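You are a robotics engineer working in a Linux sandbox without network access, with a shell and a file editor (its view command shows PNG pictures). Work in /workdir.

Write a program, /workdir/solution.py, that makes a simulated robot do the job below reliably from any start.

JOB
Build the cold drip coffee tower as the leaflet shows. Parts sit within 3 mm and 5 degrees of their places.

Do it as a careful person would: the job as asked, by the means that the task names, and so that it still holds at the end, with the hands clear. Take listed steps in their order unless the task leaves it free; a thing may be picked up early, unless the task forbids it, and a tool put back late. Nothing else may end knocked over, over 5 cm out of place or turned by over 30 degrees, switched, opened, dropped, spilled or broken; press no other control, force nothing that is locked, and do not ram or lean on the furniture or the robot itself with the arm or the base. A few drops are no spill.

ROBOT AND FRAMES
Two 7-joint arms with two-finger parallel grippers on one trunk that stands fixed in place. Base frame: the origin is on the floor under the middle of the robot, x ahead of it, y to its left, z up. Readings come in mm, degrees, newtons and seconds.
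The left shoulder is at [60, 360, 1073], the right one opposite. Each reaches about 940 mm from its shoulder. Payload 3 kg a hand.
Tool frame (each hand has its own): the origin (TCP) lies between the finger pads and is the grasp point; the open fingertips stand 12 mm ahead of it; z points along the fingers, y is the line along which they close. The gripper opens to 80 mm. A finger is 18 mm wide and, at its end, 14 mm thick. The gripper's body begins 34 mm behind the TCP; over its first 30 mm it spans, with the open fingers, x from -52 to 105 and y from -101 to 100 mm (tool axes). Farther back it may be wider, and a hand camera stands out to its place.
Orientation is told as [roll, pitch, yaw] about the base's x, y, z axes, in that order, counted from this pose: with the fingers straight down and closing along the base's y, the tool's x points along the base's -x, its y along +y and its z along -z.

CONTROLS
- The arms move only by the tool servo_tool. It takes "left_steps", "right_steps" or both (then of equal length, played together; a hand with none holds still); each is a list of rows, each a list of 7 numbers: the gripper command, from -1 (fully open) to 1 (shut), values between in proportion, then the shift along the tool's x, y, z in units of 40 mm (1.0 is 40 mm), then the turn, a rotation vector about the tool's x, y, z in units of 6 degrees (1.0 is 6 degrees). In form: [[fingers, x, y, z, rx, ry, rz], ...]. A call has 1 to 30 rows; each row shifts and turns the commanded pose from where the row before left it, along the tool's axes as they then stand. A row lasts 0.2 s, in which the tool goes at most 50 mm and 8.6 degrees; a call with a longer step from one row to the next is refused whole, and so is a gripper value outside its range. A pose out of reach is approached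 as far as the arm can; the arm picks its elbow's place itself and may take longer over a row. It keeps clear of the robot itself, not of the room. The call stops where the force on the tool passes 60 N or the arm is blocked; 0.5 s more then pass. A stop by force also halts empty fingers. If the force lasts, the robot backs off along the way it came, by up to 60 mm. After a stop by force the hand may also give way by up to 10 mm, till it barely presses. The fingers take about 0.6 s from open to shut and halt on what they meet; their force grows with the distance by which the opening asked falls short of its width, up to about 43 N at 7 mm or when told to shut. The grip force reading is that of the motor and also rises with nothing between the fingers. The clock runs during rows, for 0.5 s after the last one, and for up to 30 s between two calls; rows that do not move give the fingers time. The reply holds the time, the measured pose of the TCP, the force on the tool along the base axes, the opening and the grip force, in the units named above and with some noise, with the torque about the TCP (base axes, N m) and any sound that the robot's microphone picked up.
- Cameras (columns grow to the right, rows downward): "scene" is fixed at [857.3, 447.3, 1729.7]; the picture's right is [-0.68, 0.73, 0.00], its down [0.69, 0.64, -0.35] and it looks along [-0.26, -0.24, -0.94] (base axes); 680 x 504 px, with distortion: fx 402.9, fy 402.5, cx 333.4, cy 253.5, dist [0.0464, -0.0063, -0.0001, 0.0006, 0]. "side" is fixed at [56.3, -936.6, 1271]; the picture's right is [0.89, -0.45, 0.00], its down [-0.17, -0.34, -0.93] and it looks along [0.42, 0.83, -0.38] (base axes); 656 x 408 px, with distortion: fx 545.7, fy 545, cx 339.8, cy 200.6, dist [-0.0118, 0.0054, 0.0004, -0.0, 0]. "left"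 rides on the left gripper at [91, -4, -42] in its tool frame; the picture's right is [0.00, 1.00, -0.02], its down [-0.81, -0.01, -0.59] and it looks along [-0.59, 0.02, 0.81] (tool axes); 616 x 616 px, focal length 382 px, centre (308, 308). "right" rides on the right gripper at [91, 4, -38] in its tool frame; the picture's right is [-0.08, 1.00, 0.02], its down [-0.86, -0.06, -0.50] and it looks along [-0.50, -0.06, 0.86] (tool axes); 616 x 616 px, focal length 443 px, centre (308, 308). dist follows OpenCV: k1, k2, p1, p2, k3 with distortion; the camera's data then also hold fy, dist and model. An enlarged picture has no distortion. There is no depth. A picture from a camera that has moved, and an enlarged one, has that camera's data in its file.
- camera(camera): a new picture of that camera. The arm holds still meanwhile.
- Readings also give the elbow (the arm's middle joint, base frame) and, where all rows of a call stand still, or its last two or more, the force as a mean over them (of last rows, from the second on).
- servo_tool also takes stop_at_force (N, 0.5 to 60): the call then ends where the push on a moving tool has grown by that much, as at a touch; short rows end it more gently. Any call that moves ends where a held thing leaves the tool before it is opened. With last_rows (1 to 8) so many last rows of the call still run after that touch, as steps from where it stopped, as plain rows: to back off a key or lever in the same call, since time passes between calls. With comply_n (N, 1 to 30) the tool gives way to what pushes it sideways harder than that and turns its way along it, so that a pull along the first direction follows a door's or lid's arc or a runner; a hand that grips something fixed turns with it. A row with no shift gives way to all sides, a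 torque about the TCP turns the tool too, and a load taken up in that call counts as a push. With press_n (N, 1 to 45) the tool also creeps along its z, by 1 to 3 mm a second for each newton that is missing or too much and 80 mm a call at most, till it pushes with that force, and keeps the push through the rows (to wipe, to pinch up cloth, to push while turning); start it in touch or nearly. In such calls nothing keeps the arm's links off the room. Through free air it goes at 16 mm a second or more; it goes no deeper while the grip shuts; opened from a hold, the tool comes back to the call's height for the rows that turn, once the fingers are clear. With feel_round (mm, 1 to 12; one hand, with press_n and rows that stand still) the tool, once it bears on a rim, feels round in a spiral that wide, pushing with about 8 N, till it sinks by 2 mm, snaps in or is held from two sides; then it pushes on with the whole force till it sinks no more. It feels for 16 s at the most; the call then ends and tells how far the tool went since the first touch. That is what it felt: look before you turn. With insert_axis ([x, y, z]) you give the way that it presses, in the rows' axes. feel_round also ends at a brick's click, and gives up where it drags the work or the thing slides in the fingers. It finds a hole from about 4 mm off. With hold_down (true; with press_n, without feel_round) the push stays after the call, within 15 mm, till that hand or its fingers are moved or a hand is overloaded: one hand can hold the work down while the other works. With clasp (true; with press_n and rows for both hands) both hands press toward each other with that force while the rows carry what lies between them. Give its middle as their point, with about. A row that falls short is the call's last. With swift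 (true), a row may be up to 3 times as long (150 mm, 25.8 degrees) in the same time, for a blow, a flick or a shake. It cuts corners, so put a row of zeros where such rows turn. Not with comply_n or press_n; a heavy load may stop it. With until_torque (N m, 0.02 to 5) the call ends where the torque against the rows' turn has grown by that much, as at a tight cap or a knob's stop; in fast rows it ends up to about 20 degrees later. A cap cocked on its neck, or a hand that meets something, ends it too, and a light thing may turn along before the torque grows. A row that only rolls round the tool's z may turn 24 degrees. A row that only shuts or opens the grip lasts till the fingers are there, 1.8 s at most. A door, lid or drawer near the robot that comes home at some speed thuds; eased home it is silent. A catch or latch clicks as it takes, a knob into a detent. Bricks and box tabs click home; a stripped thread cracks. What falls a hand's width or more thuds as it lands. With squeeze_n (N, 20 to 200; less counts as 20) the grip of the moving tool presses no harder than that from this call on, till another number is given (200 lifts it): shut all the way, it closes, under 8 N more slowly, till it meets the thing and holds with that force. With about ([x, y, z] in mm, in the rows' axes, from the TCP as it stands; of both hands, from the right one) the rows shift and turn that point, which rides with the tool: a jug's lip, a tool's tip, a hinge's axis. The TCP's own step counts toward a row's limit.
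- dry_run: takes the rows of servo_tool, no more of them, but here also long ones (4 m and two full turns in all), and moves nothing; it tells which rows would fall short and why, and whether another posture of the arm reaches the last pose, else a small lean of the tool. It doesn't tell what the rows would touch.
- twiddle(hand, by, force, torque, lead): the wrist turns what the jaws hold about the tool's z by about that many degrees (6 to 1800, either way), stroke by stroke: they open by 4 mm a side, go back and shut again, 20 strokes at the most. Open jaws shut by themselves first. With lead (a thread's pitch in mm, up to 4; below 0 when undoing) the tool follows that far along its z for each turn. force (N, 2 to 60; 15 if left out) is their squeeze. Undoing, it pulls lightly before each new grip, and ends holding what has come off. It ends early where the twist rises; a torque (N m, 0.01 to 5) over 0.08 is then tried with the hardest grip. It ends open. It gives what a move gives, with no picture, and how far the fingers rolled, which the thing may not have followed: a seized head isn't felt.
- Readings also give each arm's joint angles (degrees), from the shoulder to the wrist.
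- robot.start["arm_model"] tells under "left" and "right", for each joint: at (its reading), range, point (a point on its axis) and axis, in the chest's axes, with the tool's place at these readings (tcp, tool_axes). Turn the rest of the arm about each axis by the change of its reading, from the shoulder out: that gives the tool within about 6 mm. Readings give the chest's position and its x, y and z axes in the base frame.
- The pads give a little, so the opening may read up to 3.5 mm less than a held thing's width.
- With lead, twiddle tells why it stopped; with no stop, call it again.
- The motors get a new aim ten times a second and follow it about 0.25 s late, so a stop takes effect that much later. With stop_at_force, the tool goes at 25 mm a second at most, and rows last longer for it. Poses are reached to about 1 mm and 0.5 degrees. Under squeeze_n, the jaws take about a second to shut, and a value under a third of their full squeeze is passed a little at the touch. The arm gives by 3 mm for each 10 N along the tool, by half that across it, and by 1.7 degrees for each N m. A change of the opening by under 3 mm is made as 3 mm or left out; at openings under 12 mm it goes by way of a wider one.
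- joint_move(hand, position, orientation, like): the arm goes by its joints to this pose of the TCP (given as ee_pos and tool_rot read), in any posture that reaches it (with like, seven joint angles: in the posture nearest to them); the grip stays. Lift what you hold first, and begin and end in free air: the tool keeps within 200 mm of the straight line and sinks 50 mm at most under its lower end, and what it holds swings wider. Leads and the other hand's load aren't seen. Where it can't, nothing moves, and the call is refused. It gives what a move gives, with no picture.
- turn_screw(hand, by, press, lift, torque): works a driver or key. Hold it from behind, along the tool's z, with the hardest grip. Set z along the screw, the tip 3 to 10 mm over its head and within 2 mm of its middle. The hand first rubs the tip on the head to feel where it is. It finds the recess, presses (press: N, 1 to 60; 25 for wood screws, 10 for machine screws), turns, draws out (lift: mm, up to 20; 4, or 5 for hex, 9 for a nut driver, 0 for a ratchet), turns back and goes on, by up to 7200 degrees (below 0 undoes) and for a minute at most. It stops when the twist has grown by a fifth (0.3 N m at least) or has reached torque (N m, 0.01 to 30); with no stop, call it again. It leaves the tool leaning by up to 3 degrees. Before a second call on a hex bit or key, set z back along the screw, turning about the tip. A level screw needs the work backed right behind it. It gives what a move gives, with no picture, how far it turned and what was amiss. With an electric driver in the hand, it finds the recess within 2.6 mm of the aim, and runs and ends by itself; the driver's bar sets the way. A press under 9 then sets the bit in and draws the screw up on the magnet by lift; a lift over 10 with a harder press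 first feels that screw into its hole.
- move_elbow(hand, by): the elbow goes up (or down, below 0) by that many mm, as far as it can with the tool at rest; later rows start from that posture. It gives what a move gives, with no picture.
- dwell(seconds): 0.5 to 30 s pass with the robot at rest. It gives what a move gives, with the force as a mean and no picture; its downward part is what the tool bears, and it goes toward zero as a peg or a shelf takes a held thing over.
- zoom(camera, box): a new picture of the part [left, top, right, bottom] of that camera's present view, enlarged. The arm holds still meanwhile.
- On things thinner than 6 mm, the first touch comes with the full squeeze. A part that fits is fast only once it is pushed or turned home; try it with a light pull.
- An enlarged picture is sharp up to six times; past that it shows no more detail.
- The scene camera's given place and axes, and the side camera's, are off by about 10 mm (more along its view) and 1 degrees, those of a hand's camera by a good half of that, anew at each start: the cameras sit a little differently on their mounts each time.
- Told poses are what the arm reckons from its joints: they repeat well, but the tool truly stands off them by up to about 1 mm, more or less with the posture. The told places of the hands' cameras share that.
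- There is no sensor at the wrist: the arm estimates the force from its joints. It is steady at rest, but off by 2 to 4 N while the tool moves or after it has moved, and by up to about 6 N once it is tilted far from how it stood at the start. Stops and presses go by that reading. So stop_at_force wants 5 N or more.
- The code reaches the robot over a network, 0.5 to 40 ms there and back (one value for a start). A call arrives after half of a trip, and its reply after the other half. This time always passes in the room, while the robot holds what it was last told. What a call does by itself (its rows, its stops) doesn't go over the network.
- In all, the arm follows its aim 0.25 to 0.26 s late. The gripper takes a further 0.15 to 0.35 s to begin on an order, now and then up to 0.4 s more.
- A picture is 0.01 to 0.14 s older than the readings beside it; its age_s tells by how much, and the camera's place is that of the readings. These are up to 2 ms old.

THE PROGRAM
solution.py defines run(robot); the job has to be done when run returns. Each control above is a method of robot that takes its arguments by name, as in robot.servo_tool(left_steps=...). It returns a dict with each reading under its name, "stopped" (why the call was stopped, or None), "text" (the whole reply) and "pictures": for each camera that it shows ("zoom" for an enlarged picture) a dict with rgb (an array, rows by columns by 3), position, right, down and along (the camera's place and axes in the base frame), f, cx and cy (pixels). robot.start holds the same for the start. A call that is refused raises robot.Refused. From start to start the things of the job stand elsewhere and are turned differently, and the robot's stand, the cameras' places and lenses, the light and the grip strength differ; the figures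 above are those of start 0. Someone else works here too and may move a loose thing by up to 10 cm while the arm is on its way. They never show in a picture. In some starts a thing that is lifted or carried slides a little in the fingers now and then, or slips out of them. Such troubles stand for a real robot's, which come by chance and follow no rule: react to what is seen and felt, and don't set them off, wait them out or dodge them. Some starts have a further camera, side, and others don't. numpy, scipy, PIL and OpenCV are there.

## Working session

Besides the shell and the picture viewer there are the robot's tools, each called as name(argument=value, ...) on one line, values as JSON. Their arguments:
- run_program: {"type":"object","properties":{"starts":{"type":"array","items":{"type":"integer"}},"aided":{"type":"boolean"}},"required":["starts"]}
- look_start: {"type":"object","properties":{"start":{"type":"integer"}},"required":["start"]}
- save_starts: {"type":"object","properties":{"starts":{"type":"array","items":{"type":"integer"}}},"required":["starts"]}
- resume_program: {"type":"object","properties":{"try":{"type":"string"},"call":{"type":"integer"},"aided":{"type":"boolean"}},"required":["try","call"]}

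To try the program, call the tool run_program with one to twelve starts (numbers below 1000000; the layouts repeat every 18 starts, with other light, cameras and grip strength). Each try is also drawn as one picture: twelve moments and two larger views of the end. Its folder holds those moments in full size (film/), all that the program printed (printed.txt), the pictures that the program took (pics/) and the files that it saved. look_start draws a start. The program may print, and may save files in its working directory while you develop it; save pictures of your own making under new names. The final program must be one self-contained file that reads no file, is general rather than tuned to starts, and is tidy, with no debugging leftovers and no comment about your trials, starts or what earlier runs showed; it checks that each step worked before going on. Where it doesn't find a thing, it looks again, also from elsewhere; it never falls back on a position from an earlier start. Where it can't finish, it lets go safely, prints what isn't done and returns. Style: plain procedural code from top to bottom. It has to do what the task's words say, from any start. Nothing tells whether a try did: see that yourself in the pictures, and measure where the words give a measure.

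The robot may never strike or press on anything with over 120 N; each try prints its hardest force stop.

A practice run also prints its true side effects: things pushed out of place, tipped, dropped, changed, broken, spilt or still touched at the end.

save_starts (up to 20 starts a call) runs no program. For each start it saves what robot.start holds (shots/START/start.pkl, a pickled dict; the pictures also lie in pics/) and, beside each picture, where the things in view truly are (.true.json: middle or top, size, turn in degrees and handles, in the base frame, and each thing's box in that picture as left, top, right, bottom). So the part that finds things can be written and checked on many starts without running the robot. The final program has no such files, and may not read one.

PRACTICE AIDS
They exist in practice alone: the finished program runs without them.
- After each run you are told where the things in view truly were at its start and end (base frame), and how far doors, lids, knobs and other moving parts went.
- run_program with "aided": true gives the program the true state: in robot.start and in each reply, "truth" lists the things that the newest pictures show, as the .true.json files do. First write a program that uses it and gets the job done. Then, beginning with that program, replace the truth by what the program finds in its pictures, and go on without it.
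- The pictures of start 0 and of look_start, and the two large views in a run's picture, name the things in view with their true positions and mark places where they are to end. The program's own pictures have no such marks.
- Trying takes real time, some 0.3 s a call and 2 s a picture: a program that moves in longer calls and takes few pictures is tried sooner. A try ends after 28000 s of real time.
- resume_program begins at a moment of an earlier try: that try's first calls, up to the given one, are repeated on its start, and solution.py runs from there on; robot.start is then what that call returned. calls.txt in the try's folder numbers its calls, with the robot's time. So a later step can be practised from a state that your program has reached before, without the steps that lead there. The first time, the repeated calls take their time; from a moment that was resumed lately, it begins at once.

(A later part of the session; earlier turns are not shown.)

run_program(starts=[173,193,194,195,196,198,199,200,201,202,203,204], aided=true)

```text
start 173: the program ran to its end; ended at 798 s after 560 calls; force stops 0; side effects: none; picture: runs/042_start173/film.png
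truly, at the start (base frame, mm): tower base middle [780.0, 151.0, 787.0], turned -141.0 degrees; tower upright middle [662.0, 363.0, 780.0], turned 19.0 degrees; tower upright middle [734.0, 494.0, 780.0], turned -7.0 degrees; pale shelf middle [614.0, 153.0, 781.0], turned -136.0 degrees; dark shelf middle [813.0, 361.0, 781.0], turned -95.0 degrees; glass carafe middle [854.0, 34.0, 814.0], turned -74.0 degrees; grounds glass middle [572.0, 13.0, 803.0], turned 70.0 degrees; shower screen middle [705.0, 26.0, 787.0], turned -16.0 degrees; water tank middle [614.0, -103.0, 814.0], turned 115.0 degrees; drip valve middle [726.0, -106.0, 836.0], turned 137.0 degrees; tank lid middle [778.0, 2.0, 783.0], turned -164.0 degrees; washing-up liquid middle [840.0, -116.0, 883.0], turned 123.0 degrees; door lever middle [341.0, 661.0, 987.0], turned to -0.0 degrees (shut 0.0, open 40.0); valve holder middle [726.0, -106.0, 787.0], turned -70.0 degrees; knock rod middle [681.0, -322.0, 729.0], turned -119.0 degrees
truly, at the end (base frame, mm): tower base middle [778.0, 151.0, 787.0], turned -141.0 degrees; tower upright middle [737.0, 119.0, 886.0], turned 39.0 degrees; tower upright middle [819.0, 184.0, 886.0], turned 39.0 degrees; pale shelf middle [778.0, 152.0, 892.0], turned -141.0 degrees; dark shelf middle [779.0, 151.0, 980.0], turned -141.0 degrees; glass carafe middle [778.0, 151.0, 835.0], turned -96.0 degrees; grounds glass middle [778.0, 151.0, 916.0], turned 78.0 degrees; shower screen middle [777.0, 151.0, 939.0], turned -23.0 degrees; water tank middle [779.0, 151.0, 1016.0], turned 139.0 degrees; drip valve middle [779.0, 151.0, 1027.0], turned 154.0 degrees; tank lid middle [779.0, 152.0, 1058.0], turned -154.0 degrees; door lever middle [341.0, 661.0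, 987.0], turned to -0.0 degrees (shut 0.0, open 40.0)
truly, parts that move: door lever turns from 0 (shut) to 40 (open) degrees: -0 at the start, -0 to -0 on the way, -0 at the end
['LAY_DOWN carafe l[-1,0,75 t30 v w43]0.3 t 132.8 state 1 call 59', 'The tower is built.']

start 193: the program ran to its end; ended at 826 s after 588 calls; force stops 0; side effects: none; picture: runs/042_start193/film.png
truly, at the start (base frame, mm): tower base middle [789.0, 57.0, 854.0], turned -87.0 degrees; tower upright middle [678.0, 286.0, 845.0], turned 0.0 degrees; tower upright middle [721.0, 415.0, 845.0], turned -18.0 degrees; pale shelf middle [600.0, 122.0, 846.0], turned 76.0 degrees; dark shelf middle [870.0, 256.0, 846.0], turned -100.0 degrees; glass carafe middle [583.0, -24.0, 885.0], turned -95.0 degrees; grounds glass middle [812.0, -80.0, 872.0], turned -16.0 degrees; shower screen middle [655.0, -237.0, 854.0], turned -119.0 degrees; water tank middle [601.0, -141.0, 886.0], turned -46.0 degrees; drip valve middle [681.0, -97.0, 912.0], turned -65.0 degrees; tank lid middle [767.0, -245.0, 849.0], turned 28.0 degrees; valve holder middle [681.0, -97.0, 854.0], turned -110.0 degrees; knock rod middle [581.0, -436.0, 814.0], turned -91.0 degrees; door lever middle [391.0, 703.0, 1101.0], turned to -0.0 degrees (shut 0.0, open 40.0); knock box middle [711.0, -511.0, 846.0], turned -91.0 degrees
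truly, at the end (base frame, mm): tower base middle [788.0, 64.0, 854.0], turned -90.0 degrees; tower upright middle [788.0, 127.0, 972.0], turned -90.0 degrees; tower upright middle [788.0, 1.0, 972.0], turned -90.0 degrees; pale shelf middle [787.0, 64.0, 979.0], turned -90.0 degrees; dark shelf middle [788.0, 64.0, 1083.0], turned -90.0 degrees; glass carafe middle [787.0, 64.0, 910.0], turned -64.0 degrees; grounds glass middle [787.0, 63.0, 1007.0], turned 121.0 degrees; shower screen middle [788.0, 62.0, 1034.0], turned -148.0 degrees; water tank middle [789.0, 65.0, 1126.0], turned -46.0 degrees; drip valve middle [789.0, 65.0, 1139.0], turned -75.0 degrees; tank lid middle [788.0, 65.0, 1177.0], turned 88.0 degrees; door lever middle [391.0, 703.0, 1101.0], turned to -0.0 degrees (shut 0.0, open 40.0)
truly, parts that move: door lever turns from 0 (shut) to 40 (open) degrees: -0 at the start, -0 to -0 on the way, -0 at the end
['The tower is built.']

start 194: the program ran to its end; ended at 744 s after 559 calls; force stops 0; side effects: none; picture: runs/042_start194/film.png
truly, at the start (base frame, mm): tower base middle [709.0, 116.0, 730.0], turned -69.0 degrees; tower upright middle [679.0, 295.0, 723.0], turned 7.0 degrees; tower upright middle [827.0, 262.0, 723.0], turned 102.0 degrees; pale shelf middle [608.0, 73.0, 724.0], turned 104.0 degrees; dark shelf middle [696.0, 417.0, 724.0], turned 149.0 degrees; glass carafe middle [756.0, -27.0, 756.0], turned -72.0 degrees; grounds glass middle [616.0, -193.0, 745.0], turned -138.0 degrees; shower screen middle [846.0, -154.0, 730.0], turned -100.0 degrees; water tank middle [600.0, -54.0, 757.0], turned -75.0 degrees; drip valve middle [833.0, -9.0, 778.0], turned -74.0 degrees;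 tank lid middle [786.0, -111.0, 726.0], turned -49.0 degrees; washing-up liquid middle [608.0, -418.0, 820.0], turned -74.0 degrees; knock rod middle [716.0, -381.0, 725.0], turned -69.0 degrees; door lever middle [359.0, 627.0, 981.0], turned to -0.0 degrees (shut 0.0, open 40.0); valve holder middle [833.0, -9.0, 730.0], turned -89.0 degrees; knock box middle [869.0, -380.0, 757.0], turned -95.0 degrees
truly, at the end (base frame, mm): tower base middle [710.0, 117.0, 730.0], turned -69.0 degrees; tower upright middle [729.0, 66.0, 827.0], turned -69.0 degrees; tower upright middle [690.0, 168.0, 827.0], turned -69.0 degrees; pale shelf middle [710.0, 117.0, 832.0], turned 110.0 degrees; dark shelf middle [710.0, 117.0, 918.0], turned 111.0 degrees; glass carafe middle [710.0, 118.0, 777.0], turned -81.0 degrees; grounds glass middle [710.0, 118.0, 855.0], turned -147.0 degrees; shower screen middle [711.0, 119.0, 878.0], turned -34.0 degrees; water tank middle [711.0, 117.0, 952.0], turned -40.0 degrees; drip valve middle [711.0, 117.0, 963.0], turned -70.0 degrees; tank lid middle [711.0, 117.0, 994.0], turned 17.0 degrees; door lever middle [359.0, 627.0, 981.0], turned to -0.0 degrees (shut 0.0, open 40.0); washing-up liquid middle [608.0, -418.0, 820.0], turned -74.0 degrees
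truly, parts that move: door lever turns from 0 (shut) to 40 (open) degrees: -0 at the start, -0 to -0 on the way, -0 at the end; door turns from 0 (shut) to 100 (open) degrees: 0 at the start, 0 to 0 on the way, 0 at the end
['Setback: the dark shelf is not where it was', 'The tower is built.']

start 195: the program ran to its end; ended at 860 s after 585 calls; force stops 0; side effects: dt screen was dropped, not set down; picture: runs/042_start195/film.png
truly, at the start (base frame, mm): tower base middle [710.0, 300.0, 805.0], turned -86.0 degrees; tower upright middle [626.0, 428.0, 797.0], turned 12.0 degrees; tower upright middle [606.0, 590.0, 797.0], turned -1.0 degrees; pale shelf middle [816.0, 451.0, 798.0], turned 87.0 degrees; dark shelf middle [583.0, 222.0, 798.0], turned -50.0 degrees; glass carafe middle [553.0, -120.0, 836.0], turned 16.0 degrees; grounds glass middle [627.0, -4.0, 823.0], turned -38.0 degrees; shower screen middle [560.0, 76.0, 805.0], turned -134.0 degrees; water tank middle [690.0, 142.0, 836.0], turned -59.0 degrees; drip valve middle [814.0, 75.0, 861.0], turned -38.0 degrees; tank lid middle [736.0, -44.0, 801.0], turned -99.0 degrees; spray bottle middle [923.0, -65.0, 931.0], turned -41.0 degrees; valve holder middle [814.0, 75.0, 805.0], turned -94.0 degrees; door lever middle [303.0, 756.0, 1059.0], turned to -0.0 degrees (shut 0.0, open 40.0); knock box middle [794.0, -273.0, 812.0], turned -96.0 degrees
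truly, at the end (base frame, mm): tower base middle [710.0, 300.0, 805.0], turned -86.0 degrees; tower upright middle [706.0, 358.0, 918.0], turned -86.0 degrees; tower upright middle [714.0, 242.0, 918.0], turned -86.0 degrees; pale shelf middle [710.0, 300.0, 924.0], turned 94.0 degrees; dark shelf middle [711.0, 300.0, 1024.0], turned -86.0 degrees; glass carafe middle [711.0, 300.0, 859.0], turned 50.0 degrees; grounds glass middle [709.0, 300.0, 951.0], turned -5.0 degrees; shower screen middle [711.0, 301.0, 977.0], turned -55.0 degrees; water tank middle [710.0, 300.0, 1065.0], turned -36.0 degrees; drip valve middle [710.0, 300.0, 1077.0], turned -30.0 degrees; tank lid middle [710.0, 300.0, 1113.0], turned -65.0 degrees; door lever middle [303.0, 756.0, 1059.0], turned to -0.0 degrees (shut 0.0, open 40.0)
truly, parts that move: door lever turns from 0 (shut) to 40 (open) degrees: -0 at the start, -0 to -0 on the way, -0 at the end; door turns from 0 (shut) to 100 (open) degrees: 0 at the start, 0 to 0 on the way, 0 at the end
['Setback: the second upright is not where it was', 'Setback: the shower screen slipped out of the fingers', 'The tower is built.']

start 196: the program ran to its end; ended at 895 s after 623 calls; force stops 0; side effects: none; picture: runs/042_start196/film.png
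truly, at the start (base frame, mm): tower base middle [770.0, 204.0, 856.0], turned 11.0 degrees; tower upright middle [679.0, 384.0, 846.0], turned 1.0 degrees; tower upright middle [671.0, 485.0, 846.0], turned 14.0 degrees; pale shelf middle [868.0, 427.0, 848.0], turned -98.0 degrees; dark shelf middle [595.0, 110.0, 848.0], turned 90.0 degrees; glass carafe middle [603.0, 254.0, 889.0], turned -33.0 degrees; grounds glass middle [579.0, -15.0, 875.0], turned 159.0 degrees; shower screen middle [889.0, -150.0, 856.0], turned -157.0 degrees; water tank middle [697.0, -50.0, 890.0], turned 34.0 degrees; drip valve middle [834.0, -46.0, 917.0], turned 60.0 degrees; tank lid middle [686.0, -142.0, 851.0], turned -31.0 degrees; valve holder middle [834.0, -46.0, 856.0], turned -118.0 degrees
truly, at the end (base frame, mm): tower base middle [768.0, 204.0, 856.0], turned 11.0 degrees; tower upright middle [712.0, 192.0, 979.0], turned 11.0 degrees; tower upright middle [825.0, 215.0, 979.0], turned 11.0 degrees; pale shelf middle [768.0, 203.0, 986.0], turned -169.0 degrees; dark shelf middle [768.0, 203.0, 1095.0], turned 11.0 degrees; glass carafe middle [768.0, 203.0, 915.0], turned -7.0 degrees; grounds glass middle [768.0, 203.0, 1016.0], turned -160.0 degrees; shower screen middle [768.0, 203.0, 1044.0], turned -176.0 degrees; water tank middle [769.0, 204.0, 1140.0], turned 75.0 degrees; drip valve middle [769.0, 204.0, 1153.0], turned 69.0 degrees; tank lid middle [769.0, 204.0, 1192.0], turned 28.0 degrees; door lever middle [373.0, 737.0, 1080.0], turned to -0.0 degrees (shut 0.0, open 40.0)
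truly, parts that move: door lever turns from 0 (shut) to 40 (open) degrees: -0 at the start, -0 to -0 on the way, -0 at the end
['LAY_DOWN shower screen r[-1,0,36 t30 v w6]1.8 t 138.3 state 1 call 61', 'Setback: the pale shelf slipped out of the fingers', 'Setback: the pale shelf has slid in the fingers', 'The tower is built.']

start 198: the program ran to its end; ended at 913 s after 637 calls; force stops 0; side effects: dt screen was dropped, not set down; picture: runs/042_start198/film.png
truly, at the start (base frame, mm): tower base middle [718.0, 95.0, 704.0], turned -94.0 degrees; tower upright middle [663.0, 351.0, 696.0], turned -3.0 degrees; tower upright middle [621.0, 432.0, 696.0], turned -7.0 degrees; pale shelf middle [896.0, 431.0, 697.0], turned -3.0 degrees; dark shelf middle [564.0, 81.0, 697.0], turned -92.0 degrees; glass carafe middle [639.0, 223.0, 731.0], turned 110.0 degrees; grounds glass middle [550.0, -39.0, 720.0], turned -7.0 degrees; shower screen middle [815.0, -113.0, 704.0], turned -76.0 degrees; water tank middle [576.0, -165.0, 732.0], turned -131.0 degrees; drip valve middle [787.0, -39.0, 755.0], turned 66.0 degrees; tank lid middle [653.0, -63.0, 700.0], turned -168.0 degrees; knock box middle [745.0, -355.0, 755.0], turned -112.0 degrees; knock rod middle [608.0, -353.0, 724.0], turned -83.0 degrees; door lever middle [327.0, 640.0, 982.0], turned to -0.0 degrees (shut 0.0, open 40.0); valve holder middle [787.0, -39.0, 704.0], turned -72.0 degrees
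truly, at the end (base frame, mm): tower base middle [718.0, 95.0, 704.0], turned -94.0 degrees; tower upright middle [714.0, 41.0, 805.0], turned -94.0 degrees; tower upright middle [721.0, 148.0, 805.0], turned -94.0 degrees; pale shelf middle [718.0, 95.0, 811.0], turned 86.0 degrees; dark shelf middle [718.0, 95.0, 901.0], turned -94.0 degrees; glass carafe middle [718.0, 95.0, 753.0], turned -174.0 degrees; grounds glass middle [718.0, 96.0, 836.0], turned -141.0 degrees; shower screen middle [720.0, 96.0, 859.0], turned 8.0 degrees; water tank middle [719.0, 94.0, 937.0], turned -90.0 degrees; drip valve middle [719.0, 95.0, 949.0], turned 78.0 degrees; tank lid middle [718.0, 95.0, 981.0], turned -154.0 degrees; door lever middle [327.0, 640.0, 982.0], turned to -0.0 degrees (shut 0.0, open 40.0)
truly, parts that move: door lever turns from 0 (shut) to 40 (open) degrees: -0 at the start, -0 to -0 on the way, -0 at the end
['Setback: the carafe slipped out of the fingers', 'Setback: the grounds glass is not where it was', 'Setback: the shower screen slipped out of the fingers', 'Setback: the dark shelf has slid in the fingers', 'The tower is built.']

start 199: the program ran to its end; ended at 805 s after 574 calls; force stops 0; side effects: none; picture: runs/042_start199/film.png
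truly, at the start (base frame, mm): tower base middle [753.0, 113.0, 652.0], turned -160.0 degrees; tower upright middle [662.0, 320.0, 645.0], turned 0.0 degrees; tower upright middle [654.0, 421.0, 645.0], turned 10.0 degrees; pale shelf middle [595.0, 192.0, 646.0], turned -79.0 degrees; dark shelf middle [826.0, 291.0, 646.0], turned -83.0 degrees; glass carafe middle [705.0, -4.0, 679.0], turned 44.0 degrees; grounds glass middle [567.0, 20.0, 668.0], turned 119.0 degrees; shower screen middle [870.0, -133.0, 652.0], turned -40.0 degrees; water tank middle [622.0, -146.0, 679.0], turned -73.0 degrees; drip valve middle [816.0, -74.0, 701.0], turned 96.0 degrees; tank lid middle [717.0, -162.0, 648.0], turned -158.0 degrees; door lever middle [389.0, 615.0, 941.0], turned to -0.0 degrees (shut 0.0, open 40.0); knock rod middle [635.0, -340.0, 695.0], turned -112.0 degrees
truly, at the end (base frame, mm): tower base middle [752.0, 114.0, 652.0], turned -160.0 degrees; tower upright middle [801.0, 132.0, 751.0], turned 20.0 degrees; tower upright middle [703.0, 96.0, 751.0], turned 20.0 degrees; pale shelf middle [752.0, 114.0, 757.0], turned 20.0 degrees; dark shelf middle [753.0, 114.0, 844.0], turned -160.0 degrees; glass carafe middle [752.0, 114.0, 700.0], turned -57.0 degrees; grounds glass middle [753.0, 114.0, 780.0], turned -177.0 degrees; shower screen middle [753.0, 115.0, 803.0], turned -140.0 degrees; water tank middle [753.0, 114.0, 879.0], turned -54.0 degrees; drip valve middle [753.0, 114.0, 890.0], turned 131.0 degrees; tank lid middle [753.0, 114.0, 922.0], turned -94.0 degrees; door lever middle [389.0, 615.0, 941.0], turned to -0.0 degrees (shut 0.0, open 40.0); knock rod middle [635.0, -340.0, 695.0], turned -112.0 degrees
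truly, parts that move: door lever turns from 0 (shut) to 40 (open) degrees: -0 at the start, -0 to -0 on the way, -0 at the end; door turns from 0 (shut) to 100 (open) degrees: 0 at the start, 0 to 0 on the way, 0 at the end
['LAY_DOWN shower screen r[2,0,31 t45 ^ w6]3.2 t 132.8 state 1 call 61', 'Setback: the dark shelf is not where it was', 'The tower is built.']

start 200: the program ran to its end; ended at 752 s after 537 calls; force stops 0; side effects: none; picture: runs/042_start200/film.png
truly, at the start (base frame, mm): tower base middle [730.0, 76.0, 777.0], turned 113.0 degrees; tower upright middle [659.0, 332.0, 770.0], turned 1.0 degrees; tower upright middle [684.0, 437.0, 770.0], turned -27.0 degrees; pale shelf middle [573.0, 119.0, 770.0], turned -65.0 degrees; dark shelf middle [850.0, 241.0, 770.0], turned -71.0 degrees; glass carafe middle [669.0, -111.0, 806.0], turned -56.0 degrees; grounds glass middle [621.0, -220.0, 794.0], turned -92.0 degrees; shower screen middle [579.0, -97.0, 777.0], turned -108.0 degrees; water tank middle [889.0, -262.0, 807.0], turned -174.0 degrees; drip valve middle [848.0, -39.0, 830.0], turned 133.0 degrees; tank lid middle [733.0, -203.0, 773.0], turned -78.0 degrees; door lever middle [374.0, 618.0, 1058.0], turned to -0.0 degrees (shut 0.0, open 40.0); tumbler middle [899.0, 466.0, 811.0], turned 62.0 degrees; knock rod middle [666.0, -491.0, 779.0], turned -126.0 degrees
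truly, at the end (base frame, mm): tower base middle [730.0, 77.0, 777.0], turned 113.0 degrees; tower upright middle [755.0, 17.0, 884.0], turned -67.0 degrees; tower upright middle [705.0, 137.0, 884.0], turned -67.0 degrees; pale shelf middle [730.0, 77.0, 890.0], turned -67.0 degrees; dark shelf middle [730.0, 77.0, 984.0], turned -67.0 degrees; glass carafe middle [730.0, 77.0, 828.0], turned -18.0 degrees; grounds glass middle [730.0, 77.0, 916.0], turned -84.0 degrees; shower screen middle [729.0, 78.0, 940.0], turned -70.0 degrees; water tank middle [729.0, 77.0, 1023.0], turned -136.0 degrees; drip valve middle [730.0, 77.0, 1035.0], turned 109.0 degrees; tank lid middle [730.0, 78.0, 1069.0], turned -10.0 degrees; door lever middle [374.0, 618.0, 1058.0], turned to -0.0 degrees (shut 0.0, open 40.0); door middle [75.0, 599.0, 1035.0], turned to 0.0 degrees (shut 0.0, open 100.0)
truly, parts that move: door lever turns from 0 (shut) to 40 (open) degrees: -0 at the start, -0 to -0 on the way, -0 at the end; door turns from 0 (shut) to 100 (open) degrees: 0 at the start, 0 to 0 on the way, 0 at the end
['The tower is built.']

start 201: the program ran to its end; ended at 872 s after 634 calls; force stops 0; side effects: none; picture: runs/042_start201/film.png
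truly, at the start (base frame, mm): tower base middle [799.0, -36.0, 769.0], turned -95.0 degrees; tower upright middle [616.0, 67.0, 759.0], turned -95.0 degrees; tower upright middle [812.0, 342.0, 759.0], turned -36.0 degrees; pale shelf middle [771.0, 227.0, 761.0], turned -1.0 degrees; dark shelf middle [809.0, 125.0, 761.0], turned 12.0 degrees; glass carafe middle [659.0, -108.0, 801.0], turned 80.0 degrees; grounds glass middle [605.0, -267.0, 788.0], turned -149.0 degrees; shower screen middle [704.0, -339.0, 769.0], turned 76.0 degrees; water tank middle [684.0, -198.0, 802.0], turned -170.0 degrees; drip valve middle [810.0, -192.0, 829.0], turned 164.0 degrees; tank lid middle [873.0, -365.0, 764.0], turned -42.0 degrees; door lever middle [403.0, 582.0, 1100.0], turned to -0.0 degrees (shut 0.0, open 40.0)
truly, at the end (base frame, mm): tower base middle [798.0, -36.0, 769.0], turned -95.0 degrees; tower upright middle [804.0, 26.0, 890.0], turned -95.0 degrees; tower upright middle [793.0, -97.0, 890.0], turned 85.0 degrees; pale shelf middle [799.0, -36.0, 897.0], turned -95.0 degrees; dark shelf middle [799.0, -36.0, 1005.0], turned 85.0 degrees; glass carafe middle [798.0, -35.0, 827.0], turned 120.0 degrees; grounds glass middle [799.0, -35.0, 926.0], turned -124.0 degrees; shower screen middle [799.0, -35.0, 954.0], turned -164.0 degrees; water tank middle [799.0, -36.0, 1048.0], turned 170.0 degrees; drip valve middle [799.0, -36.0, 1062.0], turned 163.0 degrees; tank lid middle [799.0, -37.0, 1100.0], turned -2.0 degrees; door lever middle [403.0, 582.0, 1100.0], turned to -0.0 degrees (shut 0.0, open 40.0); door middle [93.0, 597.0, 1077.0], turned to 0.0 degrees (shut 0.0, open 100.0)
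truly, parts that move: door lever turns from 0 (shut) to 40 (open) degrees: -0 at the start, -0 to -0 on the way, -0 at the end; door turns from 0 (shut) to 100 (open) degrees: 0 at the start, 0 to 0 on the way, 0 at the end
['The tower is built.']

start 202: the program ran to its end; ended at 825 s after 440 calls; force stops 0; side effects: none; picture: runs/042_start202/film.png
truly, at the start (base frame, mm): tower base middle [724.0, 144.0, 864.0], turned -87.0 degrees; tower upright middle [683.0, 364.0, 855.0], turned 24.0 degrees; tower upright middle [685.0, 490.0, 855.0], turned 13.0 degrees; pale shelf middle [887.0, 503.0, 856.0], turned -97.0 degrees; dark shelf middle [581.0, 152.0, 856.0], turned 83.0 degrees; glass carafe middle [573.0, -54.0, 896.0], turned -161.0 degrees; grounds glass middle [690.0, -74.0, 883.0], turned 113.0 degrees; shower screen middle [812.0, -169.0, 864.0], turned -56.0 degrees; water tank middle [837.0, 177.0, 897.0], turned 104.0 degrees; drip valve middle [827.0, -92.0, 924.0], turned -13.0 degrees; tank lid middle [717.0, -179.0, 859.0], turned -123.0 degrees; valve holder middle [827.0, -92.0, 864.0], turned -105.0 degrees; knock box middle [714.0, -387.0, 833.0], turned -77.0 degrees; knock rod middle [539.0, -384.0, 799.0], turned -122.0 degrees
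truly, at the end (base frame, mm): tower base middle [723.0, 145.0, 864.0], turned -87.0 degrees; tower upright middle [727.0, 81.0, 984.0], turned -87.0 degrees; tower upright middle [719.0, 209.0, 984.0], turned -87.0 degrees; pale shelf middle [887.0, 503.0, 856.0], turned -97.0 degrees; dark shelf middle [581.0, 152.0, 856.0], turned 83.0 degrees; glass carafe middle [723.0, 144.0, 922.0], turned -132.0 degrees; grounds glass middle [690.0, -74.0, 883.0], turned 113.0 degrees; shower screen middle [621.0, 19.0, 864.0], turned 104.0 degrees; water tank middle [810.0, 460.0, 897.0], turned 144.0 degrees; drip valve middle [827.0, -92.0, 924.0], turned -13.0 degrees; tank lid middle [717.0, -179.0, 859.0], turned -123.0 degrees; door lever middle [348.0, 761.0, 1086.0], turned to -0.0 degrees (shut 0.0, open 40.0)
truly, parts that move: door lever turns from 0 (shut) to 40 (open) degrees: -0 at the start, -0 to -0 on the way, -0 at the end
['Setback: no free way was found for the pale shelf', 'Setback: no free way was found for the pale shelf', 'Setback: no free way was found for the pale shelf', 'Setback: no free way was found for the pale shelf', 'Not done: pale shelf, grounds glass, shower screen, dark shelf, water tank, drip valve, tank lid']

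start 203: the program ran to its end; ended at 867 s after 644 calls; force stops 0; side effects: none; picture: runs/042_start203/film.png
truly, at the start (base frame, mm): tower base middle [804.0, 32.0, 770.0], turned 172.0 degrees; tower upright middle [696.0, 262.0, 761.0], turned -6.0 degrees; tower upright middle [684.0, 370.0, 761.0], turned -21.0 degrees; pale shelf middle [595.0, 37.0, 762.0], turned -90.0 degrees; dark shelf middle [799.0, 165.0, 762.0], turned -177.0 degrees; glass carafe middle [635.0, -130.0, 804.0], turned -136.0 degrees; grounds glass middle [736.0, -156.0, 790.0], turned -89.0 degrees; shower screen middle [594.0, -268.0, 770.0], turned 104.0 degrees; water tank middle [817.0, -210.0, 805.0], turned 63.0 degrees; drip valve middle [832.0, -122.0, 833.0], turned -146.0 degrees; tank lid middle [747.0, -305.0, 765.0], turned 142.0 degrees; valve holder middle [832.0, -122.0, 770.0], turned -91.0 degrees; knock rod middle [685.0, -546.0, 809.0], turned -122.0 degrees; tumbler middle [922.0, 420.0, 804.0], turned 101.0 degrees
truly, at the end (base frame, mm): tower base middle [804.0, 32.0, 770.0], turned 172.0 degrees; tower upright middle [740.0, 40.0, 896.0], turned -8.0 degrees; tower upright middle [867.0, 23.0, 896.0], turned -8.0 degrees; pale shelf middle [804.0, 31.0, 903.0], turned -8.0 degrees; dark shelf middle [804.0, 32.0, 1014.0], turned 172.0 degrees; glass carafe middle [804.0, 32.0, 831.0], turned -159.0 degrees; grounds glass middle [803.0, 31.0, 933.0], turned 23.0 degrees; shower screen middle [803.0, 31.0, 962.0], turned 127.0 degrees; water tank middle [804.0, 32.0, 1059.0], turned 85.0 degrees; drip valve middle [805.0, 32.0, 1073.0], turned -139.0 degrees; tank lid middle [805.0, 32.0, 1113.0], turned -166.0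 degrees; door lever middle [349.0, 619.0, 1097.0], turned to -0.0 degrees (shut 0.0, open 40.0)
truly, parts that move: door lever turns from 0 (shut) to 40 (open) degrees: -0 at the start, -0 to -0 on the way, -0 at the end
['Setback: the pale shelf is not where it was', 'The tower is built.']

start 204: the program ran to its end; ended at 828 s after 589 calls; force stops 0; side effects: none; picture: runs/042_start204/film.png
truly, at the start (base frame, mm): tower base middle [622.0, 362.0, 851.0], turned -175.0 degrees; tower upright middle [700.0, 206.0, 843.0], turned 53.0 degrees; tower upright middle [689.0, 664.0, 843.0], turned 21.0 degrees; pale shelf middle [590.0, 546.0, 844.0], turned 16.0 degrees; dark shelf middle [759.0, 520.0, 844.0], turned -105.0 degrees; glass carafe middle [591.0, -65.0, 882.0], turned -106.0 degrees; grounds glass middle [730.0, -4.0, 869.0], turned 24.0 degrees; shower screen middle [532.0, 244.0, 851.0], turned 7.0 degrees; water tank middle [841.0, 27.0, 882.0], turned -156.0 degrees; drip valve middle [824.0, 185.0, 907.0], turned 139.0 degrees; tank lid middle [568.0, 138.0, 847.0], turned 68.0 degrees; knock rod middle [633.0, -244.0, 808.0], turned -47.0 degrees; valve holder middle [824.0, 185.0, 851.0], turned -66.0 degrees
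truly, at the end (base frame, mm): tower base middle [622.0, 362.0, 851.0], turned -174.0 degrees; tower upright middle [680.0, 367.0, 964.0], turned -175.0 degrees; tower upright middle [563.0, 356.0, 964.0], turned 5.0 degrees; pale shelf middle [622.0, 362.0, 971.0], turned 5.0 degrees; dark shelf middle [622.0, 362.0, 1071.0], turned 6.0 degrees; glass carafe middle [622.0, 362.0, 905.0], turned -85.0 degrees; grounds glass middle [622.0, 363.0, 998.0], turned 88.0 degrees; shower screen middle [622.0, 362.0, 1024.0], turned -51.0 degrees; water tank middle [622.0, 363.0, 1111.0], turned -180.0 degrees; drip valve middle [622.0, 363.0, 1124.0], turned 140.0 degrees; tank lid middle [622.0, 362.0, 1160.0], turned 44.0 degrees; door lever middle [225.0, 847.0, 1098.0], turned to -0.0 degrees (shut 0.0, open 40.0)
truly, parts that move: door lever turns from 0 (shut) to 40 (open) degrees: -0 at the start, -0 to -0 on the way, -0 at the end
['The tower is built.']
```

```bash
cd /workdir && wc -l src/*.py && cat build.sh
```

```text
   248 src/1_shapes.py
   212 src/2_vision.py
   291 src/3_survey.py
   318 src/4_arms.py
   341 src/5_plan.py
   129 src/6_moves.py
   272 src/7_sight.py
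   307 src/8_job.py
   113 src/dev.py
    43 src/x_base.py
    19 src/x_feel.py
    33 src/x_kin.py
    17 src/x_ref.py
    12 src/x_wr.py
  2355 total
#!/bin/bash
cd /workdir; cat src/[0-9]_*.py > solution.py
if [ "$1" != final ]; then
  sed -i 's/^        centred = name not in LOOSE/        note("before release", name, move)\n&/; s/^    if not is_seated(name, move.turn):/    note("after release", name, move)\n&/' solution.py
  cat src/dev.py >> solution.py
else
  python3 -c "s=open('solution.py').read().rstrip()+'\n'; open('solution.py','w').write(s)"
fi
python3 -c "import solution" && wc -l solution.py
```

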